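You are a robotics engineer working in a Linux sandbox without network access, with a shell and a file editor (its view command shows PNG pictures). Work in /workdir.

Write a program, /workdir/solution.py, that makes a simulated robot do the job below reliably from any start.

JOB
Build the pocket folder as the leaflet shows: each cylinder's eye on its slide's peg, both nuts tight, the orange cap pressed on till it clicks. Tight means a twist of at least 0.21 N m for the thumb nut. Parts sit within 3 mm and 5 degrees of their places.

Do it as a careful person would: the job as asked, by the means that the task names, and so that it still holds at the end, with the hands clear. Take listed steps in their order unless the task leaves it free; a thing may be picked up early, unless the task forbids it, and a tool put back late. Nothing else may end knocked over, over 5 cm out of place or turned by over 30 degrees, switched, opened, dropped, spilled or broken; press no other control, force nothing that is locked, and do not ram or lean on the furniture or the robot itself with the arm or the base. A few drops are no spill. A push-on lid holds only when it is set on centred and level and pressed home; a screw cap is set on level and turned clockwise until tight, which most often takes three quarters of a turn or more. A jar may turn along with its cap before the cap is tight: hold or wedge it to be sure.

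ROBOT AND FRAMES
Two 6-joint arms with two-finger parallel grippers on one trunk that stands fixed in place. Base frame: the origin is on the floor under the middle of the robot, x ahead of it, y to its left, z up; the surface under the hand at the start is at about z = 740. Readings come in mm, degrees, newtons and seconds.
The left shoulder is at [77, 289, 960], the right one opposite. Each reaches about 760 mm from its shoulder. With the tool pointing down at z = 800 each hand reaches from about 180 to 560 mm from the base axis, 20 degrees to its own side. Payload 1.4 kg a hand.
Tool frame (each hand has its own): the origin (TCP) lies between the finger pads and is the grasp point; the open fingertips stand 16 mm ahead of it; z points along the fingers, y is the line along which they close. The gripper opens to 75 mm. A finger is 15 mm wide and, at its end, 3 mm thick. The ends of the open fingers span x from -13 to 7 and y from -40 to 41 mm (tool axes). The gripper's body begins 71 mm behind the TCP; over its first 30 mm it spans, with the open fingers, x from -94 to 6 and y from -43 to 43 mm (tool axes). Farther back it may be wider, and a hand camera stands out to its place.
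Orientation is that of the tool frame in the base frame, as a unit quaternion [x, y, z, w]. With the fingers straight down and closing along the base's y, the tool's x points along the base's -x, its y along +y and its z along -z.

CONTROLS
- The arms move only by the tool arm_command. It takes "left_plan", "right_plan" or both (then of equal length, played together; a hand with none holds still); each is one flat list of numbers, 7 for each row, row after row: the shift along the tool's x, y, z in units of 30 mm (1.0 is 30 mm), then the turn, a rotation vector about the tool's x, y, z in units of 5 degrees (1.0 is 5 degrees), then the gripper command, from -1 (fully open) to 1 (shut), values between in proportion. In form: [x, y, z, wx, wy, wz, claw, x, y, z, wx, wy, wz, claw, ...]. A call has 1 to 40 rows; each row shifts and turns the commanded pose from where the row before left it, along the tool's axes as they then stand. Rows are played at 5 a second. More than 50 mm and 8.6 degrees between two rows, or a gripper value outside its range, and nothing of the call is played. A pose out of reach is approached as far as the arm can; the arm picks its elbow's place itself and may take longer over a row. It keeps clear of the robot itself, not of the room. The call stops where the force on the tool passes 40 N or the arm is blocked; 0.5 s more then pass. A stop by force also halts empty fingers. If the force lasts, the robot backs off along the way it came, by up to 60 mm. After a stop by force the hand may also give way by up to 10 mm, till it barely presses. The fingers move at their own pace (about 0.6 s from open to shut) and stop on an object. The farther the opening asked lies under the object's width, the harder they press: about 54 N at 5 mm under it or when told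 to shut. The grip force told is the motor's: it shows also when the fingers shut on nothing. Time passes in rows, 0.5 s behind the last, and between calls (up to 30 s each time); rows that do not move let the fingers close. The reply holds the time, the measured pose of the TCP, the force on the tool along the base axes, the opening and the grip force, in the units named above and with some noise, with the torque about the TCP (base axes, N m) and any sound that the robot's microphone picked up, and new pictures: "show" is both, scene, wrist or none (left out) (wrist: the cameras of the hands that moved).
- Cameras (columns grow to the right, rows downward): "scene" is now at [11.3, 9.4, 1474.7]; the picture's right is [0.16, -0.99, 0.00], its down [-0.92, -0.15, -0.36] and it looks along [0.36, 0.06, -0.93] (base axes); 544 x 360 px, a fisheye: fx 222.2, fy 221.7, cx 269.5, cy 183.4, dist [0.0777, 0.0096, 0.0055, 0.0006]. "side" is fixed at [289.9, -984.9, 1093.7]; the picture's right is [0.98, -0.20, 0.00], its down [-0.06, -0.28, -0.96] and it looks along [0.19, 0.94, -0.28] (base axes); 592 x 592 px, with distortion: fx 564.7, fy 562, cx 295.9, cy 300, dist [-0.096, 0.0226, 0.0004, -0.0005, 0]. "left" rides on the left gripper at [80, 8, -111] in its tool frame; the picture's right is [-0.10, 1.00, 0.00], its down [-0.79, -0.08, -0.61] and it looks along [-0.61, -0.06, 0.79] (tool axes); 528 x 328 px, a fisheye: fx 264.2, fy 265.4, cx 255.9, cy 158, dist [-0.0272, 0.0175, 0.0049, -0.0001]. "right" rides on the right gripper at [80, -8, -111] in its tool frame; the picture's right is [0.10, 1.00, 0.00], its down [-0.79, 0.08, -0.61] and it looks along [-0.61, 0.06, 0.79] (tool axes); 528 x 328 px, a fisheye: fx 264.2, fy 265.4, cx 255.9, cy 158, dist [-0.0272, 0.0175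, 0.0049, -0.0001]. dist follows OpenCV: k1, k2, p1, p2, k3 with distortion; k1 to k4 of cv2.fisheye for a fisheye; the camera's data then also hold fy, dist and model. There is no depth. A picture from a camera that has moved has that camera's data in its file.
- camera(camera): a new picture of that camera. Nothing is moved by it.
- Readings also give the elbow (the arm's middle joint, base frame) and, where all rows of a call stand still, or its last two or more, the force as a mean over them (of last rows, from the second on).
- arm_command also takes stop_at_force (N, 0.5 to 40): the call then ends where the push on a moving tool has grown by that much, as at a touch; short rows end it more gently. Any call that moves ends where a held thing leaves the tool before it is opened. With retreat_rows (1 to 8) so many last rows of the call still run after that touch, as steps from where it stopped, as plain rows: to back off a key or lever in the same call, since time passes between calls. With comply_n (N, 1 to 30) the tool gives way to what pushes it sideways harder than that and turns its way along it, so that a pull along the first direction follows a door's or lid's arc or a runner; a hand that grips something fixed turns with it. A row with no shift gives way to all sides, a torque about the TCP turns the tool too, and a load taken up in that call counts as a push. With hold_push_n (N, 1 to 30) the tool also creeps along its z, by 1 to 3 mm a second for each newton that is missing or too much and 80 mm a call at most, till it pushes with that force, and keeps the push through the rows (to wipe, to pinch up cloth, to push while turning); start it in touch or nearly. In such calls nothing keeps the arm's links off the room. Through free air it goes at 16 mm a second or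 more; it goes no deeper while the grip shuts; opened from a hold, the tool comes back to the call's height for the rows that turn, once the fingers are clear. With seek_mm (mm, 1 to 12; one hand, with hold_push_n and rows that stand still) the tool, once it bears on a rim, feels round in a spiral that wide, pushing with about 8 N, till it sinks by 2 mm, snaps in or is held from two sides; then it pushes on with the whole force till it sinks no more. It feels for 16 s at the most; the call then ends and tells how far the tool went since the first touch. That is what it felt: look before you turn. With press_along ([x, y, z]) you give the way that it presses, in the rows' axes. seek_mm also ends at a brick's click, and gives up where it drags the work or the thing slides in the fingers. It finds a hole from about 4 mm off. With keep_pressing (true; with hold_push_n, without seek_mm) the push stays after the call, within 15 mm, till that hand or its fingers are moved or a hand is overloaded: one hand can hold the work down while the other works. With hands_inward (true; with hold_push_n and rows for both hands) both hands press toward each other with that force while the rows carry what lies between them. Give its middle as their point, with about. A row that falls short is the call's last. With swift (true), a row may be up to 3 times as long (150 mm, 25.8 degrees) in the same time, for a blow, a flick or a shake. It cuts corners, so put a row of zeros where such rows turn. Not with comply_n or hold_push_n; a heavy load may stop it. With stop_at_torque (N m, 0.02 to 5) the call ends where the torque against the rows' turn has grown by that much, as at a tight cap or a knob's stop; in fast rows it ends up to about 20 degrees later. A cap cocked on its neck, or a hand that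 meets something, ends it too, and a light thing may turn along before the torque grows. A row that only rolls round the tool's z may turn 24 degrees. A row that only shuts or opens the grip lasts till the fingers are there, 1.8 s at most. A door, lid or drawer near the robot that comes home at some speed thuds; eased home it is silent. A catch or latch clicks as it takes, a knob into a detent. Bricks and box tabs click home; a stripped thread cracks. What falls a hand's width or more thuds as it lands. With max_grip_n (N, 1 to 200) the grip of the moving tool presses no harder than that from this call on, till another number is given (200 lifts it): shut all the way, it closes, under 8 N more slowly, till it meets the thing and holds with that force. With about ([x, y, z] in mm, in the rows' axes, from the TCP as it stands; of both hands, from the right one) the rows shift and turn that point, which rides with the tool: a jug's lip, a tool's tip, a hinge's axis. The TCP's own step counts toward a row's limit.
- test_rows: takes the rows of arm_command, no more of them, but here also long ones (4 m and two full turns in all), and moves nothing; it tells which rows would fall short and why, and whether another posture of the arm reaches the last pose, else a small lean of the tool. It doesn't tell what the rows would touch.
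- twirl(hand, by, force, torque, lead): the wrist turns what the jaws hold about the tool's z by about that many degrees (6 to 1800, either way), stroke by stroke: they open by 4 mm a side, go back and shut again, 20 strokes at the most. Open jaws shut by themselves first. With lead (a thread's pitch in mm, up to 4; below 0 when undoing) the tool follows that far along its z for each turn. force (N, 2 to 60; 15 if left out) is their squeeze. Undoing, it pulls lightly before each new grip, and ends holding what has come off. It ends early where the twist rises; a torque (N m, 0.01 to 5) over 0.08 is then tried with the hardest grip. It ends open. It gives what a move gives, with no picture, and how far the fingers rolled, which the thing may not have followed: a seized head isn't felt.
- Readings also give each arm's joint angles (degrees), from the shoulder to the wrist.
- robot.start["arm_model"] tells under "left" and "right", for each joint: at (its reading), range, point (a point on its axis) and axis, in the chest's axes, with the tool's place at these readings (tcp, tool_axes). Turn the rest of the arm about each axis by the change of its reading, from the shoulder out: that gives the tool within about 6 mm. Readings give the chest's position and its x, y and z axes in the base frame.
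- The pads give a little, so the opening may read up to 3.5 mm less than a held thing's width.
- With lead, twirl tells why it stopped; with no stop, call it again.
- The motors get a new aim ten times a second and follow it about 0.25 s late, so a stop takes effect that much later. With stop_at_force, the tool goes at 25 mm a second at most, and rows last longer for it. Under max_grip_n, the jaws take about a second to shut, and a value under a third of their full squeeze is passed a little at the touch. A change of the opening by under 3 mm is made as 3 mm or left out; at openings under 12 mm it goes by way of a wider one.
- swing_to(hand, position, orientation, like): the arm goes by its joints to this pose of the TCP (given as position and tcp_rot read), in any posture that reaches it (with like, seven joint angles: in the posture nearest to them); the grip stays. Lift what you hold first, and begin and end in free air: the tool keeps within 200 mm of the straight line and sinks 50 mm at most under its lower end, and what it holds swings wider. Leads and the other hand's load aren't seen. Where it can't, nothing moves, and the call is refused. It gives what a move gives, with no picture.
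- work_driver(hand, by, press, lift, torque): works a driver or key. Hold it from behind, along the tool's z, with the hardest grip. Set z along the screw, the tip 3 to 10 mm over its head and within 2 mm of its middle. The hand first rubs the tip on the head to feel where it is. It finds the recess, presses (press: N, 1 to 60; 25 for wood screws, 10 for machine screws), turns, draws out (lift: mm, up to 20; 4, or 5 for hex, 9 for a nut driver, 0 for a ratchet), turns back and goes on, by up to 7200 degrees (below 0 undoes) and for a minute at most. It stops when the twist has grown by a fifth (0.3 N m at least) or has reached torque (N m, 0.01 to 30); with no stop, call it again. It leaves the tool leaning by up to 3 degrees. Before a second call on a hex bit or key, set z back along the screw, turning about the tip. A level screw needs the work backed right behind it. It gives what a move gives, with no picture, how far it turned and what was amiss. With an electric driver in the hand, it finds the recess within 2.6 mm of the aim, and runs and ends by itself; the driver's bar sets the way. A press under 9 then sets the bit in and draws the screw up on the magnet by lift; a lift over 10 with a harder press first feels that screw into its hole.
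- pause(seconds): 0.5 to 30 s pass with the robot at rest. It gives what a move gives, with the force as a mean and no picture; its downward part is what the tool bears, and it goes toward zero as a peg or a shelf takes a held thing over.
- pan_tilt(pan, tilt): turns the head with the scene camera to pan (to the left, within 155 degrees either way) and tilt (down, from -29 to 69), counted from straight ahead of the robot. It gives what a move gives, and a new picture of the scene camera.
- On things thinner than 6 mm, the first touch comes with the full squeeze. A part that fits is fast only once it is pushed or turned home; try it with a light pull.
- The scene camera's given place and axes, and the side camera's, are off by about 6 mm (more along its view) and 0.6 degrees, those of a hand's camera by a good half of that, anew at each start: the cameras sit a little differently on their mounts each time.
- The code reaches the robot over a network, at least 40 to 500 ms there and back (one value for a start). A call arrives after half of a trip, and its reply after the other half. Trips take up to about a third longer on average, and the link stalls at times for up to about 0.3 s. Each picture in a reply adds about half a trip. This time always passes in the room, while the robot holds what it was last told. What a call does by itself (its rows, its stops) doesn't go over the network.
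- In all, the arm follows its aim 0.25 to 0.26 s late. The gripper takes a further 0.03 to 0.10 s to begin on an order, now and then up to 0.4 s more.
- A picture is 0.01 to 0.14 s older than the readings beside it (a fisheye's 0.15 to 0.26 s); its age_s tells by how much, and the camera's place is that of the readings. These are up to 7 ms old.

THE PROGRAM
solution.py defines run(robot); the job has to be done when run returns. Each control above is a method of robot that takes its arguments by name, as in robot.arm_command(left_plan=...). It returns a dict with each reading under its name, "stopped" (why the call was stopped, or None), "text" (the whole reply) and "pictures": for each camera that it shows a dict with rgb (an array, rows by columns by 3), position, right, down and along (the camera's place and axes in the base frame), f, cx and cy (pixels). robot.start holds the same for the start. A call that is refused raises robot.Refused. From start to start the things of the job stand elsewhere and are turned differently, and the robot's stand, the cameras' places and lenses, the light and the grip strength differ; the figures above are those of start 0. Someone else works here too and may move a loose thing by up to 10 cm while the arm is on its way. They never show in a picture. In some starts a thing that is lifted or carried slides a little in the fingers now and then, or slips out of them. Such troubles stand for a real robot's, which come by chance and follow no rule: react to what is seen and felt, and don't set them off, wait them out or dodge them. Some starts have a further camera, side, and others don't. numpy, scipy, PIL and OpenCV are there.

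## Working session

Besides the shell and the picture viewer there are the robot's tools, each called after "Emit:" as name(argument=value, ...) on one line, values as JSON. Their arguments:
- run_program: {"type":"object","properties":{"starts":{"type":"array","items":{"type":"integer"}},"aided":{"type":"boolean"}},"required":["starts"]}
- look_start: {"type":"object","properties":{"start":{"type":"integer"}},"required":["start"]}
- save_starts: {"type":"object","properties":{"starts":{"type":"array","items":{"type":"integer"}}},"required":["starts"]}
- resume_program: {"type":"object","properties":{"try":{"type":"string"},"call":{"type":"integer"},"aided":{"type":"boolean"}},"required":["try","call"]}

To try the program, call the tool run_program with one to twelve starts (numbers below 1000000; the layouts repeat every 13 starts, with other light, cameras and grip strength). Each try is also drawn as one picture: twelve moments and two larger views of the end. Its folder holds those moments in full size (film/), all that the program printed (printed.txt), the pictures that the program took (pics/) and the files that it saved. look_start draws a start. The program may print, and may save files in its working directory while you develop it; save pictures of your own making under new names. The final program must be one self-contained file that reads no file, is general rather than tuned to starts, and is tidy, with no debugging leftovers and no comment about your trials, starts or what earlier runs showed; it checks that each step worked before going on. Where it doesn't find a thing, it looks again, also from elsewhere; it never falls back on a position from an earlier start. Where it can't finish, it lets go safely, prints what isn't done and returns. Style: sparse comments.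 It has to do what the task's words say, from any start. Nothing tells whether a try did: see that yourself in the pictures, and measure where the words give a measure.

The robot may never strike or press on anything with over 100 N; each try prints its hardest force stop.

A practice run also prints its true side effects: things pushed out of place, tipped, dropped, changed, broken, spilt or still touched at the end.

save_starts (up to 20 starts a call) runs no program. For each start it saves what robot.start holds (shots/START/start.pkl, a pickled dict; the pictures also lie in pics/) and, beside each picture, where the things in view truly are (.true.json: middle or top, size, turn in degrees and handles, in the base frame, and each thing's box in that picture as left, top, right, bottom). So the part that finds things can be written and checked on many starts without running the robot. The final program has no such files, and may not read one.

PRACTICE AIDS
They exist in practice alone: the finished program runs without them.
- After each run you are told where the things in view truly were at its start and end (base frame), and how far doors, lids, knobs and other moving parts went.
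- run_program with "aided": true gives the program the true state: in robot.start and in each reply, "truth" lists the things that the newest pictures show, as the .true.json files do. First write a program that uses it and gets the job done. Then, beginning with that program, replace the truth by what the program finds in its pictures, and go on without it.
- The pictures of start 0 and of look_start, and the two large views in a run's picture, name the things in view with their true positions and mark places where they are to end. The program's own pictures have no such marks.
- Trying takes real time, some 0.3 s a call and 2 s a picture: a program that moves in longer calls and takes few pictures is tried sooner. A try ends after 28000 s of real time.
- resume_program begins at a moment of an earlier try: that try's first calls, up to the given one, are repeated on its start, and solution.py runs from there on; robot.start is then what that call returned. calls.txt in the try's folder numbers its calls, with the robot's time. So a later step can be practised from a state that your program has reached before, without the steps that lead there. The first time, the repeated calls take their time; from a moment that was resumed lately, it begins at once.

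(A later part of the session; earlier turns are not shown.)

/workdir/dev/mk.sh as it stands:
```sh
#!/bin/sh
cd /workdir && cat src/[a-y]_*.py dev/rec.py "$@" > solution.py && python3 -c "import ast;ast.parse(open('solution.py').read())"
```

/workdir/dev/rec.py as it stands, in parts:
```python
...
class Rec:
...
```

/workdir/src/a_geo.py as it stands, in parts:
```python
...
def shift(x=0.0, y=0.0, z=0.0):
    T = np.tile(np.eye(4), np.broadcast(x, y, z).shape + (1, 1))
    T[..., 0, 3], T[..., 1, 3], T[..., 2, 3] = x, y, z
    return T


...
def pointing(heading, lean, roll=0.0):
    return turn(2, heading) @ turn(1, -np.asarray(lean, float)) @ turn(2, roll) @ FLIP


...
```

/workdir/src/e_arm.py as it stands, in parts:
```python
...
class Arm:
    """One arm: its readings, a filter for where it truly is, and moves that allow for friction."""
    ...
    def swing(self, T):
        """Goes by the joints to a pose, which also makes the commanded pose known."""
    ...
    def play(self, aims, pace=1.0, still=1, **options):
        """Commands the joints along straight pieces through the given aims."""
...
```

```bash
cd /workdir; cat dev/e5.py | cut -c1-260; for r in 008_start0 009_start1 010_start1 011_start0; do echo == $r; cut -c1-250 runs/$r/printed.txt | tail -n 45; done
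```

```text
def park(a): a.swing(shift(300,500*a.side,950)@pointing(40*a.side,0))
def setup(R,which):
    arms=[Arm(R,h) for h in SIDE]
    for a in arms: park(a)
    r=R.pan_tilt(pan=0,tilt=58); head=View(r['pictures']['scene']); plate=find_plate(head)
    parts=[Thing(KIND[t['name']],planar(*t['centre'][:2],TABLE,t['yaw'])) for t in r['truth'] if t['name'] in KIND]
    a=arms[which]; s=a.side; c=plate.pose[:3,3]
    for dx,dy,z,hd,ln in [(-190,120,900,-20,0),(-120,130,860,-70,10),(-100,60,850,20,20),(-60,150,850,-50,35)]:
        a.move(shift(c[0]+dx,c[1]+s*dy,z)@pointing(s*hd,ln)); a.look([plate],[plate],{})
    return a,plate,parts
def take(a,plate,parts,part,seat,maxlean=90):
    G,W,C=grasps(part.kind); scene=[plate]+[p for p in parts if p is not part]
    seats=seat@turn(2,np.arange(0,360,10)) if part.kind in('sleeve','nut','cap') else seat[None]
    cost=C+reach_cost(a,part.pose@G)+reach_cost(a,seats[:,None]@G)
    c,(k,i)=cheapest(cost,lambda k,i:room_cost(a,part.pose@G[i],W[i]+14,scene,3)+room_cost(a,seats[k]@G[i],W[i]+8,scene,1))
    g=G[i]; seat=seats[k]; print('grasp',c,tilt(g@FLIP),a.joints_for(part.pose@g),a.joints_for(seat@g))
    a.grip=1-(W[i]+14)/37.5
    T=shift(z=35)@part.pose@g; a.move(T,route(a,T,scene+[part]))
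    a.look(scene,[plate],{part:sigmas(8,8,.05,.05,.05,8 if len(seats)==1 else .01)})
    a.arrive(shift(z=20)@part.pose@g); print('hover',err(a.pose,part.pose@g))
    a.glide(shift(z=1)@part.pose@g); print('down',err(a.pose,part.pose@g))
    a.look(scene,[plate],{part:sigmas(2,2,.05,.05,.05,2 if len(seats)==1 else .01)}); print('down',err(a.pose,part.pose@g))
    a.shut(); print('shut',a.opening,a.reply[a.name+'_finger_force'],err(a.pose,part.pose@g))
    a.look(scene,[plate],{part:sigmas(2,2,.05,.05,.05,2 if len(seats)==1 else .01)}); print('shut',err(a.pose,part.pose@g))
    a.held=part; a.hold=inv(a.pose)@part.pose
    a.glide(shift(z=35)@a.pose)
    a.look(scene,[plate],{part:sigmas(1,1,1,1,1,1)})
    return seat,scene
def seek(a,push,mm):
    down=a.pose[:3,:3].T@-UP
    r=a.call('arm_command',**{a.name+'_plan':[0,0,0,0,0,0,a.grip]*3},hold_push_n=push,seek_mm=mm,press_along=down.tolist())
    print('SEEK',r['clock'],r['stopped'],[l for l in r['text'].split('\n') if not l.startswith(('left_','right_','chest','head'))])
def run(robot):
    R=Rec(robot)
    try:
        a,plate,parts=setup(R,1)
        part=min([p for p in parts if p.kind=='sleeve'],key=lambda p:p.pose[0,3])
        seat,scene=take(a,plate,parts,part,plate.pose@shift(*STUDS[1]))
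        H=44; hs=sigmas(1,1,1,1,1,1)
        T=shift(z=H+15)@seat@inv(a.hold); a.move(T,route(a,T,scene)); a.look(scene,[plate],{part:hs})
        for n,(dx,dy) in enumerate([(0,0),(1.5,0),(0,2),(-2,-1),(0,0),(3,0)]):
            for k in range(3):
                a.arrive(shift(dx,dy,H+3)@seat@inv(a.hold))
                if k==0: a.look(scene,[plate],{part:hs})
                print('hover',err(a.pose@a.hold,seat))
            if n in (0,4):
                for k in range(5):
                    a.play([a.aim+a.joints_for(shift(z=-2.5)@a.pose,a.slack)-a.q]); print('step',err(a.pose@a.hold,seat),a.reply['right_contact_force'])
            else:
                print(a.reply['clock']); seek(a,8,4); print('after',err(a.pose@a.hold,seat),a.reply['right_contact_force'])
            a.look(scene,[plate],{part:hs}); print('seen',err(a.pose@a.hold,seat),truth(R.log[-1][2],'sleeve'))
            if n not in (0,4): a.aim=a.q
            a.glide(shift(z=H+25-(a.pose@a.hold)[2,3]+DECK)@a.pose)
            if n not in (0,4): a.swing(shift(z=H+30)@seat@inv(a.hold))
    finally:
        pickle.dump((R.log,VIEWS),open('log.pkl','wb'))
== 008_start0
(array([-29.51066777,  46.99017166,  89.03716526,  34.1870627 ,
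       119.59745505, -19.24921939]), np.float64(107.37535133006452))
1 right [ 380. -590.  790.] [-6.9  1.9  3.4] [1.34 0.25 0.12] None [-7.0, 2.2, 1.5] [-30.1  45.6  90.4  34.7 118.5 -19.9]
(array([ -26.02530142,   41.44282856,  106.17634197,   24.57366604,
        120.13068928, -105.27724766]), np.float64(158.87774316636586))
3 right [ 380. -590.  790.] [ -4.4   0.2 -10.4] [ 1.43  0.84 -0.57] None [6.0, -3.1, -2.4] [ -26.6   42.9  105.7   25.   119.2 -105.1]
(array([-29.51066777,  46.99017166,  89.03716526,  34.1870627 ,
       119.59745505, -19.24921939]), np.float64(107.37535133006452))
5 right [ 380. -590.  790.] [2.1 3.1 5. ] [ 0.04 -0.63  0.75] None [-7.6, 3.4, 1.4] [-29.1  45.7  90.   33.8 119.2 -19.6]
7 right [ 330 -300  950] [ 6.3 -4.6 -3. ] [-0.69 -0.46  0.34] None [5.0, -1.4, 1.0] [ -0.4  10.5 100.5  68.5  90.7  -0.7]
(260, -300, 760) 0 0 8 every row is in reach
(260, -300, 760) 20 0 8 right hand would fall short: row 3, 7, 8 (row 3: the arm would meet the robot's body; short by 7.0 mm and 1.0 degrees; no clear posture reaches the last pose from here; it does with the tool turned by [-20.0, 21.0, -7.0] degre
(260, -300, 760) 0 90 12 every row is in reach
(260, -300, 760) -15 0 8 every row is in reach
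(230, -300, 760) 0 0 9 every row is in reach
(230, -300, 760) 20 0 9 right hand would fall short: row 4, 5, 6, 7, 8, 9 (row 4: the arm would meet the robot's body; short by 38.0 mm and 5.0 degrees; no clear posture reaches the last pose from here; it does with the tool turned by [-20.0, 21.0, -
(230, -300, 760) 0 90 12 every row is in reach
(230, -300, 760) -15 0 9 every row is in reach
(200, -300, 760) 0 0 9 right hand would fall short: row 4, 5, 6, 7, 8, 9 (row 4: the arm would meet the robot's body; short by 29.0 mm and 0.0 degrees; no clear posture reaches the last pose from here; it does with the tool turned by [-11.0, 11.0, 0.
(200, -300, 760) 20 0 9 right hand would fall short: row 3, 4, 5, 6, 7, 8, 9 (row 3: the arm would meet the robot's body; short by 16.0 mm and 2.0 degrees; no clear posture reaches the last pose from here; it does with the tool turned by [-20.0, 21.0
(200, -300, 760) 0 90 12 right hand would fall short: row 7, 8, 9, 10, 11, 12 (row 7: the arm would meet the robot's body; short by 9.0 mm and 5.0 degrees; no clear posture reaches the last pose from here; it does with the tool turned by [0.0, 30.0, 
(200, -300, 760) -15 0 9 every row is in reach
(230, -100, 760) 0 0 12 every row is in reach
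(230, -100, 760) 20 0 12 right hand would fall short: row 11, 12 (row 11: the arm would meet the robot's body; short by 11.0 mm and 0.0 degrees; no clear posture reaches the last pose from here; it does with the tool turned by [0.0, 30.0, 0.0] degree
(230, -100, 760) 0 90 12 every row is in reach
(230, -100, 760) -15 0 12 every row is in reach
(200, -100, 760) 0 0 12 every row is in reach
(200, -100, 760) 20 0 12 right hand would fall short: row 11, 12 (row 11: the arm would meet the robot's body; short by 11.0 mm and 0.0 degrees; no clear posture reaches the last pose from here; it does with the tool turned by [0.0, 30.0, 0.0] degree
(200, -100, 760) 0 90 12 right hand would fall short: row 7, 8, 9, 10, 11, 12 (row 7: the arm would meet the robot's body; short by 9.0 mm and 3.0 degrees; no clear posture reaches the last pose from here; it does with the tool turned by [0.0, 30.0, 
(200, -100, 760) -15 0 12 every row is in reach
(170, -450, 760) 0 0 10 right hand would fall short: row 6, 7, 8, 9, 10 (row 6: the arm would meet the robot's body; short by 9.0 mm and 0.0 degrees; no clear posture reaches the last pose from here; it does with the tool turned by [-11.0, 11.0, 0.0]
(170, -450, 760) 20 0 10 right hand would fall short: row 6, 7, 8, 9, 10 (row 6: the arm would meet the robot's body; short by 19.0 mm and 0.0 degrees; no clear posture reaches the last pose from here; it does with the tool turned by [0.0, 30.0, 0.0]
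UNREACH [ 170. -450.  860.] [ -44.  -21.  150.   52.   90. -134.] 323.0829307215449
(170, -450, 760) 0 90 12 right hand would fall short: row 7, 8, 9, 10, 11, 12 (row 7: joint 6 at its end (1 is at the shoulder); short by 22.0 mm and 10.0 degrees; no clear posture reaches the last pose from here)
(170, -450, 760) -15 0 10 right hand would fall short: row 5, 6, 7, 8, 9, 10 (row 5: the arm would meet the robot's body; short by 6.0 mm and 0.0 degrees; another posture of the arm reaches the last pose)
(250, 0, 760) 0 0 13 right hand would fall short: row 7, 8 (row 7: the arm would meet the other arm; short by 11.0 mm and 0.0 degrees; no clear posture reaches the last pose from here; it does with the tool turned by [0.0, 15.0, 0.0] degrees about th
(250, 0, 760) 20 0 13 right hand would fall short: row 7, 8, 13 (row 7: the arm would meet the other arm; short by 22.0 mm and 2.0 degrees; no clear posture reaches the last pose from here; it does with the tool turned by [0.0, 30.0, 0.0] degrees abo
(250, 0, 760) 0 90 13 right hand would fall short: row 6, 7, 8, 9, 10, 11, 12, 13 (row 6: the arm would meet the other arm; short by 11.0 mm and 3.0 degrees; another posture of the arm reaches the last pose)
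(250, 0, 760) -15 0 13 right hand would fall short: row 8 (row 8: the arm would meet the other arm; short by 41.0 mm and 2.0 degrees; another posture of the arm reaches the last pose)
== 009_start1
l cal [  0.87 460.13] model [-2.17 -0.7   0.46 -0.33 -0.21 -0.35] read [ 0.99 -1.41  1.43 -0.35 -0.21 -0.52] lag [-0.37  0.81  0.96 -0.95 -0.75 -0.87]
l cal [  0.9  556.33] model [-0.93  1.94 -1.07  0.02  0.   -0.13] read [ 1.58  1.59  1.62 -0.04 -0.68  0.64] lag [ 0.4   1.18 -1.19 -0.58  0.76  0.91]
l cal [  0.84 451.03] model [-1.39  0.35 -0.62 -0.26 -0.07  0.1 ] read [-2.86  0.17 -2.29  0.04  0.71  0.06] lag [-0.31 -1.36  0.77 -0.93 -0.85 -0.81]
l arr [  0.84 459.35] model [ 0.27 -0.03 -0.43  0.02  0.05  0.07] read [ 0.41  1.34  0.41 -0.   -0.14  0.29] lag [ 0.55  1.24  0.67 -0.8   0.8   0.82]
l arr [  0.83 474.23] model [ 0.1  -0.11  0.03 -0.04 -0.02  0.02] read [ 0.43 -0.93 -0.37  0.16 -0.06 -0.26] lag [ 0.35  1.12  0.77 -0.76  0.64  0.9 ]
l arr [  0.86 464.99] model [-0.02 -0.14  0.04 -0.   -0.   -0.04] read [-1.23  1.25 -2.87  0.    0.35  0.38] lag [ 0.53  0.85  0.53 -0.52  0.7   0.69]
l arr [  0.84 480.1 ] model [-0.05  0.37  0.01  0.02  0.02  0.07] read [ 0.15 -1.31  1.83  0.09 -0.1  -0.1 ] lag [ 0.3   1.07  0.7  -0.76  0.58  0.56]
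l arr [  0.83 473.47] model [ 0.01 -0.01  0.08 -0.   -0.01  0.03] read [-0.56  0.34 -0.19  0.09  0.01 -0.09] lag [ 0.29  1.16  0.52 -0.7   0.5   0.64]
l adv [  0.81 461.34] model [ 0.02 -0.26 -0.19 -0.03 -0.02 -0.07] read [ 0.7   0.4   0.54  0.11 -0.17  0.09] lag [ 0.31  1.19  0.57 -0.64  0.36  0.57]
l adv [  0.82 454.77] model [-0.03  0.02 -0.05  0.    0.01 -0.01] read [ 0.65  0.01  0.07  0.08 -0.24  0.01] lag [ 0.28  1.25  0.47 -0.38  0.24  0.53]
l adv [  0.84 453.18] model [-0.02  0.09  0.01  0.02 -0.02 -0.  ] read [-0.21  0.07  0.38  0.05  0.12  0.18] lag [ 0.27  1.23  0.61 -0.59  0.21  0.35]
l arr [  0.89 600.86] model [ 0.21  0.99 -0.48 -0.04  0.1  -0.17] read [-1.81  0.97 -1.06  0.05  0.27 -0.22] lag [ 0.38  1.26  0.6  -0.91  0.8   0.9 ]
l arr [  0.88 595.77] model [-0.11  0.16  0.08 -0.01 -0.    0.01] read [ 0.82 -0.35  0.16 -0.15 -0.15 -0.05] lag [ 0.42  1.25  0.61 -0.7   0.9   0.96]
l arr [  0.89 596.16] model [-0.07  0.14 -0.14  0.05  0.02 -0.01] read [-0.07 -0.19 -0.11  0.21  0.16  0.16] lag [ 0.33  1.09  0.93 -1.1   0.69  0.77]
l arr [  0.89 603.43] model [ 0.02 -0.16  0.13 -0.03 -0.02 -0.01] read [-0.36  0.53  0.09 -0.04  0.17  0.08] lag [ 0.42  1.15  0.96 -1.3   0.8   0.74]
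l arr [  0.88 600.51] model [-0.02 -0.19 -0.09 -0.01  0.01 -0.07] read [ 0.03  0.13 -1.43 -0.03 -0.2   0.02] lag [ 0.41  1.12  0.59 -0.7   0.73  0.74]
l adv [  0.89 599.24] model [-0.02  0.15 -0.18  0.02  0.02 -0.01] read [ 0.54 -0.33  1.5  -0.13 -0.32 -0.01] lag [ 0.4   1.39  0.46 -0.51  0.71  0.74]
l adv [  0.89 614.44] model [-0.03  0.03 -0.11  0.02  0.   -0.01] read [-0.35  0.28 -0.9   0.1   0.15  0.01] lag [ 0.4   1.25  0.48 -0.57  0.69  0.75]
l adv [  0.9  617.29] model [-0.01  0.08  0.07 -0.01 -0.01  0.  ] read [-0.25  0.15  0.23  0.13  0.13 -0.01] lag [ 0.38  1.22  0.63 -0.85  0.63  0.77]
l arr [  0.76 288.63] model [-1.09 -0.43 -1.63  0.17  0.02 -0.01] read [ 0.52 -0.33 -0.43 -0.11 -0.   -0.2 ] lag [ 0.47  1.23  0.66 -0.99  0.84  0.88]
l arr [  0.77 287.92] model [-0.06 -0.18 -0.08  0.01 -0.02  0.02] read [-1.24 -0.38 -1.73  0.13  0.28 -0.07] lag [ 0.37  1.11  0.58 -1.1   0.79  0.89]
l arr [  0.76 269.05] model [ 0.07  0.03  0.15 -0.02 -0.05  0.01] read [ 1.88 -0.06  1.77  0.06 -0.5  -0.16] lag [ 0.39  1.17  0.61 -0.64  0.76  1.17]
l arr [  0.74 284.61] model [-0.04  0.05  0.02 -0.01 -0.01  0.01] read [-1.05  0.36  0.32 -0.23  0.25  0.26] lag [ 0.45  1.33  0.59 -1.07  0.83  0.81]
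l arr [  0.72 278.4 ] model [-0.1  -0.15  0.02 -0.   -0.   -0.02] read [ 0.67  0.16  0.08  0.02  0.15 -0.04] lag [ 0.5   1.18  0.96 -1.43  0.92  0.88]
l adv [  0.76 289.43] model [ 0.15  0.12 -0.15  0.03 -0.02  0.02] read [-0.17 -0.65  0.3  -0.04  0.08  0.04] lag [ 0.43  1.19  1.09 -1.67  0.89  0.75]
l adv [  0.77 300.18] model [-0.01 -0.06 -0.07  0.01  0.    0.02] read [ 0.4  -0.52  0.54 -0.07 -0.2   0.05] lag [ 0.37  1.23  1.05 -1.49  0.82  0.66]
l adv [  0.78 308.15] model [ 0.2  -0.15  0.1   0.01 -0.02  0.02] read [-0.43 -0.25  0.05 -0.14 -0.4   0.06] lag [ 0.32  1.43  0.43 -0.7   0.76  0.56]
r cal [  0.94 394.94] model [-5.58 -2.47  0.3  -0.36 -1.74  1.2 ] read [ 57.36 -74.92  11.72   1.06   0.26  -8.3 ] lag [ 12.54   9.12 -13.75   5.96  -0.15   5.23]
r cal [  0.88 453.88] model [ 0.33 -4.17 -0.97 -0.17  0.28 -0.15] read [ -6.82 -14.74   0.52  -0.05   0.23   4.94] lag [13.21  2.81 -4.84  0.57 -0.14  4.26]
r cal [  0.92 441.09] model [-0.33 -0.28 -0.88 -0.46  0.34 -0.02] read [ -82.08 -107.44   91.37   -0.78    0.35    0.45] lag [  13.     53.62 -107.27   54.21    0.91    5.38]
r cal [  0.84 465.58] model [-1.21 -0.89  1.35  0.25 -0.21  0.26] read [ 68.43 -83.59   2.38   1.85   1.68 -12.59] lag [13.39 -0.98  1.63 -2.86  2.46  3.86]
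Traceback (most recent call last):
  File "solution.py", line 724, in run
    T=shift(*rng.normal(size=3)*(k>1))@T0; a.arrive(T); look(a,'arr',T)
                                           ~~~~~~~~^^^
  File "solution.py", line 673, in arrive
    self.play([aim - back, aim - back, aim - 0.5 * back, aim - 0.15 * back, aim], still=1)
    ~~~~~~~~~^^^^^^^^^^^^^^^^^^^^^^^^^^^^^^^^^^^^^^^^^^^^^^^^^^^^^^^^^^^^^^^^^^^^^^^^^^^^^
  File "solution.py", line 649, in play
    raise Trouble("the %s arm was stopped: %s" % (self.name, self.reply["stopped"]))
<run_path>.Trouble: the right arm was stopped: stopped in row 5 (right hand): the force on the tool passed its limit at 40 N (the readings are from after the stop); the commanded pose is now the measured one
== 010_start1
== 011_start0
hover [-0.35 -0.42 47.73  0.18  0.44  0.09]
hover [ 1.77  1.39 47.65 -0.07 -0.16  0.02]
83.9
SEEK 95.8 stopped in row 3 (right hand): it sank and bears again, or is held from two sides; the commanded pose is now the measured one ['clock: 95.8', "right joints allow a turn about the tool's z of: [20.0, -20.0]", 'the right tool went since the f
after [ 0.87  1.97  3.11 -0.68  2.4  -0.05] [-0.8, -0.5, 3.3]
 look 12 r cam [-0.65 -0.63  2.18 -0.09 -0.3   0.05] plate:0.75/389 sleeve:0.92/39 [-0.36 -0.16 -0.32  0.05  0.37 -0.  ]
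seen [-0.13  0.18  0.87 -1.2   2.62 -0.26] [([621.0, -221.0, 751.0], 31.0, 0), ([545.0, -118.0, 763.0], 88.0, 2)]
 look 13 r cam [-0.98  0.3  -0.43  0.07  0.05 -0.1 ] plate:0.83/344 sleeve:0.85/46 [ 0.12  0.03  0.19 -0.21 -0.31 -0.  ]
hover [-7.79  2.95 46.31  1.05  1.51  0.4 ]
hover [ 5.82  0.73 47.63 -0.39 -1.27 -0.14]
hover [ 0.56  1.56 46.07 -0.14 -0.22  0.02]
105.3
SEEK 117.0 stopped in row 3 (right hand): it sank and bears again, or is held from two sides; the commanded pose is now the measured one ['clock: 117.0', "right joints allow a turn about the tool's z of: [20.0, -20.0]", 'the right tool went since the
after [-0.58  1.5   1.36 -1.28  2.23 -0.37] [-0.6, -1.1, 2.2]
 look 14 r cam [ 0.44 -0.08  1.33 -0.21 -0.22  0.12] plate:0.77/389 sleeve:0.92/39 [-0.22 -0.04 -0.01  0.11  0.31 -0.  ]
seen [-0.34  0.05  0.55 -1.82  2.38 -0.6 ] [([621.0, -221.0, 751.0], 31.0, 0), ([545.0, -118.0, 763.0], 88.0, 3)]
 look 15 r cam [-0.48 -0.14  0.16 -0.06 -0.01 -0.06] plate:0.81/357 sleeve:0.86/46 [ 0.22  0.06  0.43 -0.1  -0.23  0.  ]
hover [-11.35  -3.    38.94  -0.05   2.5    0.36]
hover [ 1.04 -0.7  46.15 -0.19 -0.78 -0.36]
hover [ 1.14 -0.77 49.5   0.02 -0.69 -0.19]
126.4
SEEK 144.4 None ['clock: 144.4', "right joints allow a turn about the tool's z of: [20.0, -210.0]", 'the right tool went since the first touch: [0.1, 0.3, 0.2]']
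after [ 5.41 -2.2  44.51  3.62 -4.52  0.13] [-3.1, 0.0, 7.4]
 look 16 r cam [ 0.18 -1.44 -4.26  0.14  0.38 -0.17] plate:0.88/347 sleeve:0.85/46 [ 0.09  0.05  0.21  0.07  0.05 -0.  ]
seen [ 5.09  1.94 47.29  3.74 -4.61  0.5 ] [([621.0, -221.0, 751.0], 31.0, 0), ([549.0, -118.0, 809.0], 89.0, 6)]
 look 17 r cam [-0.32  0.59  2.04 -0.16 -0.39 -0.13] plate:0.83/347 sleeve:0.85/46 [ 0.05  0.01  0.11 -0.06  0.03 -0.  ]
hover [ 0.97 -1.56 49.61 -0.15 -0.55 -0.31]
hover [ 0.8   0.35 47.53 -0.14 -0.09  0.25]
hover [-3.01  0.84 46.5   0.3   0.8   0.26]
step [-2.85  0.92 46.45  0.29  0.81  0.16] [6.0, 0.7, 4.1]
step [-2.69  0.94 46.18  0.3   0.79  0.16] [7.1, 0.4, 5.5]
step [-2.61  1.02 46.    0.31  0.79  0.13] [8.0, 0.8, 7.8]
step [-2.57  0.76 46.14  0.32  0.76  0.12] [8.5, 0.0, 8.6]
step [-2.58  0.85 45.96  0.32  0.74  0.12] [7.9, 0.8, 8.7]
 look 18 r cam [ 0.5   0.61 -0.5   0.04  0.05  0.17] plate:0.85/343 sleeve:0.82/46 [ 0.08  0.03  0.12  0.02  0.05 -0.  ]
seen [-1.92  1.03 46.79  0.35  0.63  0.01] [([621.0, -221.0, 751.0], 31.0, 0), ([543.0, -118.0, 808.0], 88.0, 1)]
 look 19 r cam [-0.18  0.1   1.03 -0.11 -0.11  0.01] plate:0.82/357 sleeve:0.85/46 [-0.05 -0.04 -0.03 -0.03  0.02 -0.  ]
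hover [ 6.87 -1.19 49.5  -0.26 -0.94 -0.37]
hover [ 1.   -0.73 46.63  0.09  0.47 -0.08]
hover [ 4.98  0.03 48.36  0.13 -0.44  0.11]
166.1
SEEK 183.6 None ['clock: 183.6', "right joints allow a turn about the tool's z of: [20.0, -50.0]", 'the right tool went since the first touch: [0.0, 0.3, 0.2]']
after [ 8.44 -1.19 45.44  2.29 -2.71 -0.31] [7.6, 1.5, 11.0]
 look 20 r cam [-0.47 -1.62 -3.18  0.09  0.37 -0.25] plate:0.84/344 sleeve:0.82/46 [ 0.01  0.03  0.08  0.03  0.06 -0.  ]
seen [ 7.8   2.17 47.05  2.35 -2.8   0.11] [([621.0, -221.0, 751.0], 31.0, 0), ([552.0, -117.0, 809.0], 88.0, 4)]
```

```bash
cd /workdir; cut -c1-420 runs/011_start0/printed.txt | head -n 42; cat dev/e6.py dev/e7.py | cut -c1-250;  cat dev/f1.py dev/f2.py dev/f3.py dev/h4.py| cut -c1-220
```

```text
 look 0 r cam [-1.11 12.64  2.91  2.69 -3.3   1.88] plate:0.92/281
 look 1 r cam [1.81 0.96 0.56 0.06 0.38 0.48] plate:0.91/486
 look 2 r cam [-0.81 -0.53  0.22  0.04  0.34  0.22] plate:0.89/600
 look 3 r cam [ 0.63 -1.83  2.32 -0.06  0.2   0.5 ] plate:0.85/464
grasp 1.1432480314499913 0.0 [-16.38  37.99 106.2   32.93  88.98  37.12] [15.69 63.93 52.93 60.23 88.84 92.19]
 look 4 r cam [ 3.58 -0.03  0.56 -0.16  0.5   0.47] plate:0.91/73 sleeve:0.96/72 [-3.04 -7.77  0.  ]
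hover [ 0.71 -2.47 20.93 -0.67 -0.26 -0.93]
down [ 0.2   0.24  1.73  0.1  -0.31  0.69]
 look 5 r cam [-0.09  1.2   1.03 -0.19 -0.17  0.21] plate:0.91/21 sleeve:0.94/78 [ 0.54  0.7  -0.  ]
down [ 1.91 -1.77  1.91 -0.05 -0.43  0.42]
shut 16.4 54.0 [ 2.21 -1.63  1.96  0.07 -0.53  0.64]
 look 6 r cam [-0.1  -0.06 -0.09  0.04 -0.03  0.06] plate:0.92/24 sleeve:0.96/46 [ 0.57 -0.78 -0.  ]
shut [ 1.48 -2.43  1.94  0.1  -0.52  0.58]
 look 7 r cam [ 0.2   0.01  0.15 -0.16  0.01 -0.1 ] plate:0.90/71 sleeve:0.91/47 [ 0.3   0.1   0.36 -0.   -0.16 -0.  ]
 look 8 r cam [-1.45 -0.29  1.31 -0.29 -0.58 -0.25] plate:0.88/335 sleeve:0.88/47 [ 0.12  0.02  0.18  0.03 -0.03 -0.  ]
 look 9 r cam [ 0.74  0.53 -0.86 -0.16  0.33  0.15] plate:0.84/346 sleeve:0.78/47 [ 0.13  0.02  0.19 -0.04  0.01 -0.  ]
hover [ 1.73 -0.96 50.59 -0.22 -0.44 -0.44]
hover [ 1.49 -0.32 47.29  0.04 -0.48  0.07]
hover [ 1.57  0.41 49.24  0.21 -0.18 -0.06]
step [ 0.93  0.35 46.78  0.16 -0.08 -0.09] [0.8, -0.1, 3.0]
step [ 1.01  0.34 46.6   0.16 -0.09 -0.09] [2.7, 0.5, 4.2]
step [ 0.82  0.83 45.99  0.28 -0.07 -0.1 ] [8.0, 0.8, 3.2]
step [ 0.68  1.08 39.85  0.18 -0.14 -0.05] [-0.8, -1.6, 3.8]
step [ 0.54  1.37 36.66  0.17 -0.06 -0.03] [0.0, -0.5, 2.9]
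 look 10 r cam [ 0.19  0.43  0.34 -0.09 -0.13  0.06] plate:0.81/349 sleeve:0.80/47 [ 0.04 -0.03  0.07 -0.17  0.04 -0.  ]
seen [ 0.65  0.65 36.84  0.02 -0.19 -0.16] [([621.0, -221.0, 751.0], 31.0, 0), ([546.0, -118.0, 798.0], 88.0, 1)]
 look 11 r cam [-0.07  0.22 -0.55 -0.06  0.01 -0.  ] plate:0.86/348 sleeve:0.77/47 [-0.04 -0.03 -0.   -0.12  0.14 -0.  ]
hover [ 0.75  0.27 46.97 -0.35 -0.2   0.02]
hover [-0.35 -0.42 47.73  0.18  0.44  0.09]
hover [ 1.77  1.39 47.65 -0.07 -0.16  0.02]
83.9
SEEK 95.8 stopped in row 3 (right hand): it sank and bears again, or is held from two sides; the commanded pose is now the measured one ['clock: 95.8', "right joints allow a turn about the tool's z of: [20.0, -20.0]", 'the right tool went since the first touch: [-0.2, 0.0, -31.4]', 'stopped in row 3 (right hand): it sank and bears again, or is held from two sides; the commanded pose is now the measured one']
after [ 0.87  1.97  3.11 -0.68  2.4  -0.05] [-0.8, -0.5, 3.3]
 look 12 r cam [-0.65 -0.63  2.18 -0.09 -0.3   0.05] plate:0.75/389 sleeve:0.92/39 [-0.36 -0.16 -0.32  0.05  0.37 -0.  ]
seen [-0.13  0.18  0.87 -1.2   2.62 -0.26] [([621.0, -221.0, 751.0], 31.0, 0), ([545.0, -118.0, 763.0], 88.0, 2)]
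 look 13 r cam [-0.98  0.3  -0.43  0.07  0.05 -0.1 ] plate:0.83/344 sleeve:0.85/46 [ 0.12  0.03  0.19 -0.21 -0.31 -0.  ]
hover [-7.79  2.95 46.31  1.05  1.51  0.4 ]
hover [ 5.82  0.73 47.63 -0.39 -1.27 -0.14]
hover [ 0.56  1.56 46.07 -0.14 -0.22  0.02]
105.3
SEEK 117.0 stopped in row 3 (right hand): it sank and bears again, or is held from two sides; the commanded pose is now the measured one ['clock: 117.0', "right joints allow a turn about the tool's z of: [20.0, -20.0]", 'the right tool went since the first touch: [-0.4, 0.0, -31.4]', 'stopped in row 3 (right hand): it sank and bears again, or is held from two sides; the commanded pose is now the measured one']
after [-0.58  1.5   1.36 -1.28  2.23 -0.37] [-0.6, -1.1, 2.2]
def run(robot):
    R=Rec(robot); rng=np.random.default_rng(0)
    a=Arm(R,'right'); a.swing(shift(480,-330,900)@pointing(0,20))
    P={'std':([1,1,.5,.15,0],1),'fast':([1,1,0],2),'mid':([1,1,.5,0],2),'slow':([1,1,.6,.4,.25,.12,0],1),'back':([1,1,.4,0,0,0,.2],0),
       'ring':([1,1,0,-.15,.45,.45,0,0,.3,.3,.05,.05],1)}
    for T in (shift(540,-330,830)@pointing(0,25),shift(660,-330,820)@pointing(40,45)):
        a.move(T)
        along=a.joints_for(shift(z=-10)@T)-a.joints_for(T); way=np.where(np.abs(along)>.05,np.sign(along),1.); back=way*np.maximum(2.5*np.abs(along),a.BACK_OFF)
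        for name,(prof,still) in P.items():
            E=[];F=[]
            for k in range(9):
                aim=a.joints_for(shift(*rng.normal(size=3)*.7)@T)
                a.play([aim-back*f for f in prof],pace=1.4,still=still); e=err(forward(-1,a.q),forward(-1,aim)); E.append(e)
                if name in('std','fast'):
                    p=forward(-1,a.q); a.play([aim+along*.3,aim+along*.6],still=0); F.append(err(forward(-1,a.q),p))
            print(name,np.mean(E,0),np.std(E,0,ddof=1))
            if F: print('   push',np.mean(F,0),np.std(F,0,ddof=1))
def polar(a,azimuth,r,z,lean,roll=0):
    h=a.side*azimuth
    return shift(60+r*np.cos(np.radians(h)),300*a.side+r*np.sin(np.radians(h)),z)@pointing(h,lean,a.side*roll)
SURVEY=[(-30,400,900,0,0),(-45,430,880,10,40),(-12,450,880,10,-35),(-45,220,950,-5,0),(25,220,950,-5,0),(0,430,890,5,0),(30,430,890,5,0)]
def run(robot):
    R=Rec(robot)
    try:
        arms=[Arm(R,h) for h in SIDE]
        for a in arms: a.swing(shift(300,500*a.side,950)@pointing(40*a.side,0))
        r=R.pan_tilt(pan=0,tilt=58); head=View(r['pictures']['scene']); plate=find_plate(head)
        print(fit(head,sigmas(.01,.01,.01,.5,.5,.5),[],{plate:sigmas(6,6,.01,.01,.01,2)})[1].values(), plate.pose[:3,3],bearing(plate.pose[:3,0]))
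        for a in arms:
            for p in SURVEY:
                a.move(polar(a,*p)); a.look([plate],[plate],{})
            a.move(shift(300,500*a.side,950)@pointing(40*a.side,0))
    finally:
        pickle.dump((R.log,VIEWS),open('log.pkl','wb'))
from lib import *
L=pickle.load(open('../runs/006_start0/log.pkl','rb'))
ims=[]
for h,i,w in [('left',3,60),('left',5,30),('left',7,0),('right',0,75)]:
    r=L[i]; v=View(r['pictures'][h]); T=readT(r,h)
    v.free=~v.silhouette(Thing('hand',T,hand_shape(SIDE[h],r[h+'_grip_width'])),('finger','body'))
    v.rgb=(255*(v.rgb/255)**.6).astype(np.uint8)
    ims.append(draw(v,[],1.8,mask=True))
sheet(ims,2)
print({k:v for k,v in r['pictures']['right'].items() if k!='rgb'})
from lib import *
from scipy.optimize import least_squares
L=pickle.load(open('../runs/006_start0/log.pkl','rb'))
data=[]
for s in range(26):
    r=pickle.load(open(f'../shots/{s}/start.pkl','rb'))
    for k,h in enumerate(SIDE): data.append((2*s+k,View(r['pictures'][h]),readT(r,h),r[h+'_grip_width']))
for i in (3,4,5,6): data.append((0,View(L[i]['pictures']['left']),readT(L[i],'left'),L[i]['left_grip_width']))
def lines(g,w):
    inner=[(7,g[0],16),(-3,g[1],16),(-29,g[2],-10),(-58,g[3],-36)]
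    outer=[(7,g[4],16),(7,g[5],g[6]),(7,g[7],-25),(7,g[8],-42)]
    P=[];Tn=[]
    for k in (1,-1):
        for pl in (inner,outer,[inner[0],outer[0]]):
            pl=np.array(pl,float)+[0,w/2,0]; pl[:,1]*=k
            for a,b in zip(pl,pl[1:]):
                u=np.linspace(.15,.85,8)[:,None] if len(pl)>2 else np.array([[.4],[.5],[.6]])
                P.append(a+u*(b-a)); Tn.append(np.tile(unit(b-a),(len(u),1)))
    return np.vstack(P),np.vstack(Tn)
g=np.array([0,0,.5,1,2.5,6,-7,12,19.]); X=np.zeros((52,6))
def uvs(v,T,w,g,x):
    P,t=lines(g,w); M=inv(v.pose@twist(x))@T
    uv=v.project(carry(M,P)); return uv,unit((v.project(carry(M,P+.1*t))-uv)[:,::-1]*[1,-1])
for reach in (9,6,4,3,2,2,2):
    H=np.zeros((9+312,)*2); b=np.zeros(9+312); rs=[]
    for j,v,T,w in data:
        uv,n=uvs(v,T,w,g,X[j]); d,c=v.search(uv,n,reach); W=2*c/(1+(3*d/reach)**2)
        A=np.zeros((len(uv),9+312))
        for i in range(9): A[:,i]=((uvs(v,T,w,g+np.eye(9)[i]*.01,X[j])[0]-uv)*n).sum(1)/.01
        for i in range(6): A[:,9+6*j+i]=((uvs(v,T,w,g,X[j]+np.eye(6)[i]*.01)[0]-uv)*n).sum(1)/.01
        H+=A.T@(A*W[:,None]); b+=A.T@(W*d); rs.append(d)
    pr=np.r_[np.full(9,1e-3),np.tile(1/np.array([2,2,2.5,.35,.35,.35])**2,52)]
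    st=np.linalg.solve(H+np.diag(pr),b-pr*np.r_[0*g,X.ravel()]); g+=st[:9]; X+=st[9:].reshape(-1,6)
    print(reach,np.median(np.abs(rs)),g)
print(np.median(rs,0)); print(X.mean(0),X.std(0)); print(X[::2].mean(0),X[1::2].mean(0)); print(X[:6])
ims=[]
for j,v,T,w in [data[k] for k in (0,1,8,15,54,31)]:
    im=cv2.resize(v.rgb[...,::-1],None,fx=2.5,fy=2.5,interpolation=cv2.INTER_CUBIC)
    for u,vv in uvs(v,T,w,g,X[j])[0]: cv2.circle(im,(int((u+.5)*2.5),int((vv+.5)*2.5)),1,(0,0,255),-1)
    ims.append(im[270:720,200:1100])
sheet(ims,2)
from lib import *
for s in range(0,26):
    r=pickle.load(open(f'../shots/{s}/start.pkl','rb')); o=[]
    p=find_plate(View(r['pictures']['scene'])); t0=time.time()
    for h in SIDE:
        v=View(r['pictures'][h]); g=v.pose; f=Thing('f',readT(r,h),finger_outline(r[h+'_grip_width']))
        c,sup=fit(v,sigmas(2,2,4.5,.3,.3,.3),[f],{}); o.append((untwist(inv(g)@v.pose),round(sup[f][0],2)))
    print(s,None if p is None else (p.pose[:2,3],bearing(p.pose[:2,0]).round()),*o[0],*o[1],round(time.time()-t0,2))
from sv import *
D=[]
for s in [0,1,2,4,5,6,7,8,9,11]:
    L,V=pickle.load(open(f'/workdir/runs/013_start{s}/log.pkl','rb'))
    v=View(L[3][2]['pictures']['scene']); p=find_plate(v); l=find_leaflet(v,p)
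    p0=V[0]['things'][0][1]; l.pose=p0@inv(p.pose)@l.pose; v.pose=p0@inv(p.pose)@v.pose
    D.append((v,[getview(L,V,k)[0] for k in (0,2,4,5,7,9,11,12)],l.pose))
def mk(ang,ln,w=210,z0=0):
    s=Shape(3.); a=np.radians(ang); s.solid([(x,y,z) for y in (-w,w) for x,z in ((0,z0),(ln*np.cos(a),z0+ln*np.sin(a)),(193,0))]); return s.finish()
for ang in 50,52,54,56,58,60,62:
  for w in 208,210,212:
    sh=mk(ang,300,w); tot=0;n=0
    for v,hs,P in D[:5]:
        for h in hs:
            t=Thing('leaflet',P@shift(15),sh); a,b=fit(h,np.zeros((6,6)),[],{t:sigmas(15,8,0,0,0,2)})[1][t]; tot+=a*b;n+=b
    print(ang,w,tot/n)
for ang in 54,56,58,60:
  for ln in 290,295,300,305,310:
    sh=mk(ang,ln); r=[]
    for v,hs,P in D:
        t=Thing('leaflet',P@shift(15),sh); r.append(fit(v,np.zeros((6,6)),[],{t:sigmas(15,8,0,0,0,2)})[1][t][0])
    print(ang,ln,np.mean(r))
```

```bash
cd /workdir; cat > dev/e8.py <<'E'
def run(robot):
    R=REC[0]=Rec(robot)
    a=Arm(R,'right')
    for T in (shift(530,-330,850)@pointing(0,20),):
        a.swing(T)
        a.play([a.q+[0,-.4,0,0,0,0]])
        for j,(start,step) in enumerate([(.1,.06),(.6,.15),(.3,.15),(.3,.15),(.3,.12),(.2,.12)]):
            for way in 1,-1,1:
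                q0=a.q.copy(); out=[]
                for k in range(13):
                    aim=q0+[0,-.4,0,0,0,0]; aim[j]+=way*(start+step*k*(1.3 if j==1 else 1))
                    a.play([aim],still=0); out.append((a.aim[j]-q0[j],a.q[j]-q0[j]))
                out=np.array(out)
                print(j+1,way,'moved',out[:,1]*way,'lag',(out[:,0]-out[:,1])[-5:],'others',np.delete(a.q-q0,j))
                a.play([a.q+[0,-.4,0,0,0,0]],still=0)
    print(R.clock)
E
dev/mk.sh dev/e8.py
```

```text
(no output)
```

Emit:
run_program(starts=[0,1], aided=true)

```text
start 0: the program ran to its end; ended at 199 s after 254 calls; force stops 0; side effects: none; picture: runs/015_start0/film.png
truly, at the start (base frame, mm): pocket template middle [343.0, 268.0, 750.0], turned -33.0 degrees; long folding slide middle [743.0, 339.0, 752.0], turned 6.0 degrees; air cylinder middle [342.0, -87.0, 757.0], turned 45.0 degrees; long folding slide middle [549.0, 427.0, 752.0], turned -39.0 degrees; air cylinder middle [276.0, -184.0, 757.0], turned 155.0 degrees; short folding slide middle [641.0, 251.0, 752.0], turned 156.0 degrees; air cylinder middle [656.0, -282.0, 757.0], turned 174.0 degrees; short folding slide middle [345.0, 63.0, 752.0], turned 153.0 degrees; air cylinder middle [637.0, -361.0, 757.0], turned -17.0 degrees; bridge bar middle [552.0, -477.0, 745.0], turned 8.0 degrees; spacer sleeve middle [621.0, -221.0, 751.0], turned 31.0 degrees; spacer sleeve middle [412.0, -367.0, 751.0], turned 113.0 degrees; thumb nut middle [430.0, -244.0, 747.0], turned -54.0 degrees; thumb nut middle [555.0, -284.0, 747.0], turned 123.0 degrees; size coding cap middle [505.0, -344.0, 752.0], turned -51.0 degrees
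truly, at the end (base frame, mm): pocket template middle [343.0, 268.0, 750.0], turned -33.0 degrees; long folding slide middle [743.0, 339.0, 752.0], turned 6.0 degrees; air cylinder middle [342.0, -87.0, 757.0], turned 45.0 degrees; long folding slide middle [549.0, 427.0, 752.0], turned -39.0 degrees; air cylinder middle [276.0, -184.0, 757.0], turned 155.0 degrees; short folding slide middle [641.0, 251.0, 752.0], turned 156.0 degrees; air cylinder middle [656.0, -282.0, 757.0], turned 174.0 degrees; short folding slide middle [345.0, 63.0, 752.0], turned 153.0 degrees; air cylinder middle [637.0, -361.0, 757.0], turned -17.0 degrees; bridge bar middle [552.0, -477.0, 745.0], turned 8.0 degrees; spacer sleeve middle [621.0, -221.0, 751.0], turned 31.0 degrees; spacer sleeve middle [412.0, -367.0, 751.0], turned 113.0 degrees; thumb nut middle [430.0, -244.0, 747.0], turned -54.0 degrees; thumb nut middle [555.0, -284.0, 747.0], turned 123.0 degrees; size coding cap middle [505.0, -344.0, 752.0], turned -51.0 degrees; leaflet middle [827.0, -154.0, 873.0], turned -91.0 degrees
7] lag [-0.25 -0.31 -0.36 -0.42 -0.45] others [-0.01  0.    0.01  0.06 -0.07]
1 1 moved [0.12 0.13 0.13 0.19 0.23 0.25 0.28 0.28 0.28 0.31 0.31 0.31 0.33] lag [0.3  0.33 0.39 0.45 0.49] others [ 0.   -0.02 -0.   -0.05  0.05]
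2 1 moved [0.05 0.05 0.04 0.05 0.05 0.06 0.07 0.62 0.64 0.65 1.   1.06 1.1 ] lag [1.12 1.31 1.15 1.29 1.44] others [ 0.01  0.16 -0.13  0.05  0.05]
2 -1 moved [0.02 0.03 0.07 0.08 0.09 0.2  0.38 0.49 0.68 0.98 1.03 1.23 1.63] lag [-1.88 -1.78 -1.92 -1.91 -1.71] others [-0.01 -0.21  0.18  0.05  0.05]
2 1 moved [0.01 0.02 0.04 0.05 0.04 0.08 0.06 0.45 0.47 0.52 0.9  1.01 1.32] lag [1.29 1.44 1.25 1.34 1.22] others [ 0.05  0.15 -0.1  -0.    0.07]
3 1 moved [ 0.05  0.   -0.01  0.14  0.14  0.47  0.85  0.85  0.81  0.99  0.99  1.36  1.39] lag [0.69 0.66 0.81 0.59 0.71] others [ 0.03  0.02 -0.02 -0.   -0.04]
3 -1 moved [-0.01  0.04  0.03  0.18  0.2   0.21  0.61  0.74  0.81  0.81  1.48  1.48  1.47] lag [-0.69 -0.84 -0.32 -0.47 -0.63] others [ 0.   -0.1  -0.03  0.06  0.  ]
3 1 moved [0.05 0.   0.   0.43 0.43 0.47 0.51 0.6  0.59 0.76 0.87 1.04 1.29] lag [0.91 0.89 0.93 0.91 0.81] others [ 0.03  0.04  0.03 -0.04  0.02]
4 1 moved [0.07 0.07 0.1  0.1  0.37 0.47 0.51 0.69 0.75 0.97 1.07 1.12 1.49] lag [0.75 0.68 0.73 0.83 0.61] others [ 0.03 -0.02  0.01  0.05  0.05]
4 -1 moved [0.04 0.04 0.04 0.04 0.05 0.13 0.3  0.3  0.3  0.35 0.92 1.03 1.07] lag [-1.2  -1.3  -0.88 -0.92 -1.03] others [ 0.04  0.01  0.06  0.12 -0.04]
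4 1 moved [0.   0.08 0.08 0.11 0.41 0.43 0.57 0.81 0.81 1.16 1.26 1.27 1.6 ] lag [0.69 0.49 0.54 0.68 0.5 ] others [ 0.03  0.01 -0.01  0.    0.01]
5 1 moved [0.01 0.1  0.1  0.1  0.1  0.42 0.47 0.47 0.47 0.47 0.74 0.8  0.8 ] lag [0.79 0.91 0.76 0.82 0.94] others [-0.03 -0.02  0.07 -0.01 -0.06]
5 -1 moved [0.01 0.06 0.06 0.06 0.06 0.07 0.07 0.6  0.61 0.61 0.6  1.03 1.14] lag [-0.65 -0.77 -0.9  -0.59 -0.6 ] others [ 0.02  0.01 -0.01  0.02 -0.1 ]
5 1 moved [0.1  0.14 0.09 0.09 0.14 0.37 0.47 0.47 0.47 0.47 0.73 0.83 0.84] lag [0.79 0.91 0.77 0.79 0.9 ] others [ 0.02 -0.03  0.07  0.06 -0.04]
6 1 moved [0.02 0.02 0.03 0.23 0.34 0.34 0.4  0.5  0.56 0.87 0.93 1.02 1.2 ] lag [0.6  0.41 0.47 0.5  0.44] others [ 0.04  0.   -0.   -0.06  0.  ]
6 -1 moved [0.06 0.06 0.06 0.06 0.06 0.33 0.38 0.38 0.59 0.69 0.69 0.69 0.86] lag [-0.57 -0.59 -0.71 -0.83 -0.78] others [-0.01  0.02 -0.04  0.   -0.  ]
6 1 moved [ 0.   -0.   -0.    0.28  0.28  0.28  0.54  0.65  0.65  0.87  0.98  0.98  1.19] lag [0.51 0.41 0.42 0.54 0.45] others [0.04 0.   0.   0.04 0.03]
198.7

start 1: the program ran to its end; ended at 230 s after 254 calls; force stops 0; side effects: none; picture: runs/015_start1/film.png
truly, at the start (base frame, mm): pocket template middle [352.0, 427.0, 750.0], turned -14.0 degrees; long folding slide middle [241.0, 270.0, 752.0], turned -131.0 degrees; air cylinder middle [404.0, -146.0, 757.0], turned 167.0 degrees; long folding slide middle [675.0, 568.0, 752.0], turned 78.0 degrees; air cylinder middle [270.0, -22.0, 757.0], turned 65.0 degrees; short folding slide middle [539.0, 464.0, 752.0], turned 4.0 degrees; air cylinder middle [338.0, 91.0, 757.0], turned -153.0 degrees; short folding slide middle [551.0, 385.0, 752.0], turned -167.0 degrees; air cylinder middle [569.0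, -233.0, 757.0], turned 134.0 degrees; bridge bar middle [410.0, -382.0, 745.0], turned -117.0 degrees; spacer sleeve middle [374.0, -87.0, 751.0], turned -25.0 degrees; spacer sleeve middle [418.0, -89.0, 751.0], turned -37.0 degrees; thumb nut middle [764.0, -292.0, 747.0], turned 18.0 degrees; thumb nut middle [712.0, -182.0, 747.0], turned -84.0 degrees; size coding cap middle [268.0, -116.0, 752.0], turned 81.0 degrees
truly, at the end (base frame, mm): pocket template middle [352.0, 427.0, 750.0], turned -14.0 degrees; long folding slide middle [241.0, 270.0, 752.0], turned -131.0 degrees; air cylinder middle [404.0, -146.0, 757.0], turned 167.0 degrees; long folding slide middle [675.0, 568.0, 752.0], turned 78.0 degrees; air cylinder middle [270.0, -22.0, 757.0], turned 65.0 degrees; short folding slide middle [539.0, 464.0, 752.0], turned 4.0 degrees; air cylinder middle [338.0, 91.0, 757.0], turned -153.0 degrees; short folding slide middle [551.0, 385.0, 752.0], turned -167.0 degrees; air cylinder middle [569.0, -233.0, 757.0], turned 134.0 degrees; bridge bar middle [410.0, -382.0, 745.0], turned -117.0 degrees; spacer sleeve middle [374.0, -87.0, 751.0], turned -25.0 degrees; spacer sleeve middle [418.0, -89.0, 751.0], turned -37.0 degrees; thumb nut middle [764.0, -292.0, 747.0], turned 18.0 degrees; thumb nut middle [712.0, -182.0, 747.0], turned -84.0 degrees; size coding cap middle [268.0, -116.0, 752.0], turned 81.0 degrees
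-0.36 -0.36] others [ 0.02 -0.02  0.04  0.01  0.  ]
1 1 moved [0.04 0.08 0.19 0.19 0.23 0.23 0.23 0.23 0.23 0.26 0.26 0.4  0.4 ] lag [0.35 0.38 0.44 0.36 0.42] others [-0.05  0.05 -0.05 -0.02  0.03]
2 1 moved [0.03 0.07 0.05 0.06 0.1  0.1  0.1  0.44 0.47 0.48 0.45 0.81 1.02] lag [1.29 1.47 1.7  1.53 1.52] others [-0.15  0.09 -0.   -0.01  0.03]
2 -1 moved [0.05 0.05 0.07 0.15 0.15 0.58 0.8  0.81 0.81 1.39 1.39 1.39 1.97] lag [-1.75 -1.37 -1.56 -1.76 -1.37] others [0.11 0.03 0.03 0.05 0.  ]
2 1 moved [0.03 0.03 0.01 0.04 0.05 0.06 0.07 0.08 0.1  0.43 0.43 0.77 1.02] lag [1.66 1.53 1.72 1.58 1.52] others [-0.11  0.09  0.01 -0.06  0.01]
3 1 moved [0.41 0.4  0.57 0.69 0.7  0.7  0.87 0.87 1.11 1.5  1.58 1.66 1.81] lag [0.39 0.15 0.22 0.29 0.29] others [ 0.07 -0.09  0.    0.12  0.02]
3 -1 moved [ 0.    0.01 -0.02  0.01  0.02 -0.    0.02  0.29  0.3   0.48  0.56  0.79  0.98] lag [-1.2  -1.17 -1.24 -1.16 -1.12] others [ 0.06  0.05 -0.    0.03  0.03]
3 1 moved [0.   0.01 0.27 0.33 0.69 0.72 0.73 1.02 1.   1.26 1.6  1.63 1.61] lag [0.5  0.39 0.2  0.32 0.49] others [-0.06  0.    0.01 -0.03 -0.03]
4 1 moved [0.02 0.01 0.01 0.01 0.12 0.12 0.12 0.61 0.88 0.87 0.93 0.93 0.93] lag [0.62 0.78 0.87 1.02 1.17] others [ 0.06 -0.03  0.02  0.04 -0.03]
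4 -1 moved [-0.01  0.01  0.23  0.21  0.21  0.21  0.69  0.69  0.69  0.92  1.22  1.22  1.18] lag [-0.81 -0.73 -0.58 -0.73 -0.92] others [ 0.08  0.03 -0.01  0.02 -0.02]
4 1 moved [0.02 0.02 0.01 0.04 0.24 0.23 0.33 0.34 0.34 0.85 0.93 0.93 0.94] lag [1.16 0.8  0.87 1.02 1.16] others [ 0.08 -0.03  0.03  0.03  0.03]
5 1 moved [-0.    0.    0.   -0.    0.31  0.31  0.31  0.32  0.66  0.7   0.7   0.91  1.01] lag [0.6  0.68 0.8  0.71 0.73] others [ 0.05  0.02 -0.04 -0.01  0.02]
5 -1 moved [0.1  0.05 0.23 0.23 0.23 0.21 0.21 0.21 0.71 0.72 0.7  0.7  1.03] lag [-0.55 -0.66 -0.8  -0.92 -0.71] others [-0.05  0.02  0.01  0.01 -0.02]
5 1 moved [0.   0.01 0.01 0.01 0.27 0.27 0.27 0.5  0.71 0.71 0.75 0.98 0.97] lag [0.55 0.67 0.75 0.64 0.77] others [-0.    0.    0.   -0.02 -0.05]
6 1 moved [0.01 0.01 0.01 0.12 0.22 0.22 0.22 0.33 0.49 0.7  0.82 0.98 1.03] lag [0.67 0.58 0.58 0.54 0.61] others [ 0.02 -0.02  0.02  0.02 -0.  ]
6 -1 moved [-0.   -0.   -0.   -0.   -0.01  0.2   0.3   0.3   0.42  0.76  0.87  0.87  0.87] lag [-0.74 -0.52 -0.53 -0.65 -0.77] others [-0.02  0.   -0.02 -0.01  0.06]
6 1 moved [-0.01 -0.01  0.12  0.18  0.18  0.18  0.18  0.66  0.67  0.84  0.84  1.    1.16] lag [0.49 0.44 0.56 0.52 0.48] others [ 0.07 -0.01  0.01  0.01  0.04]
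229.9
```

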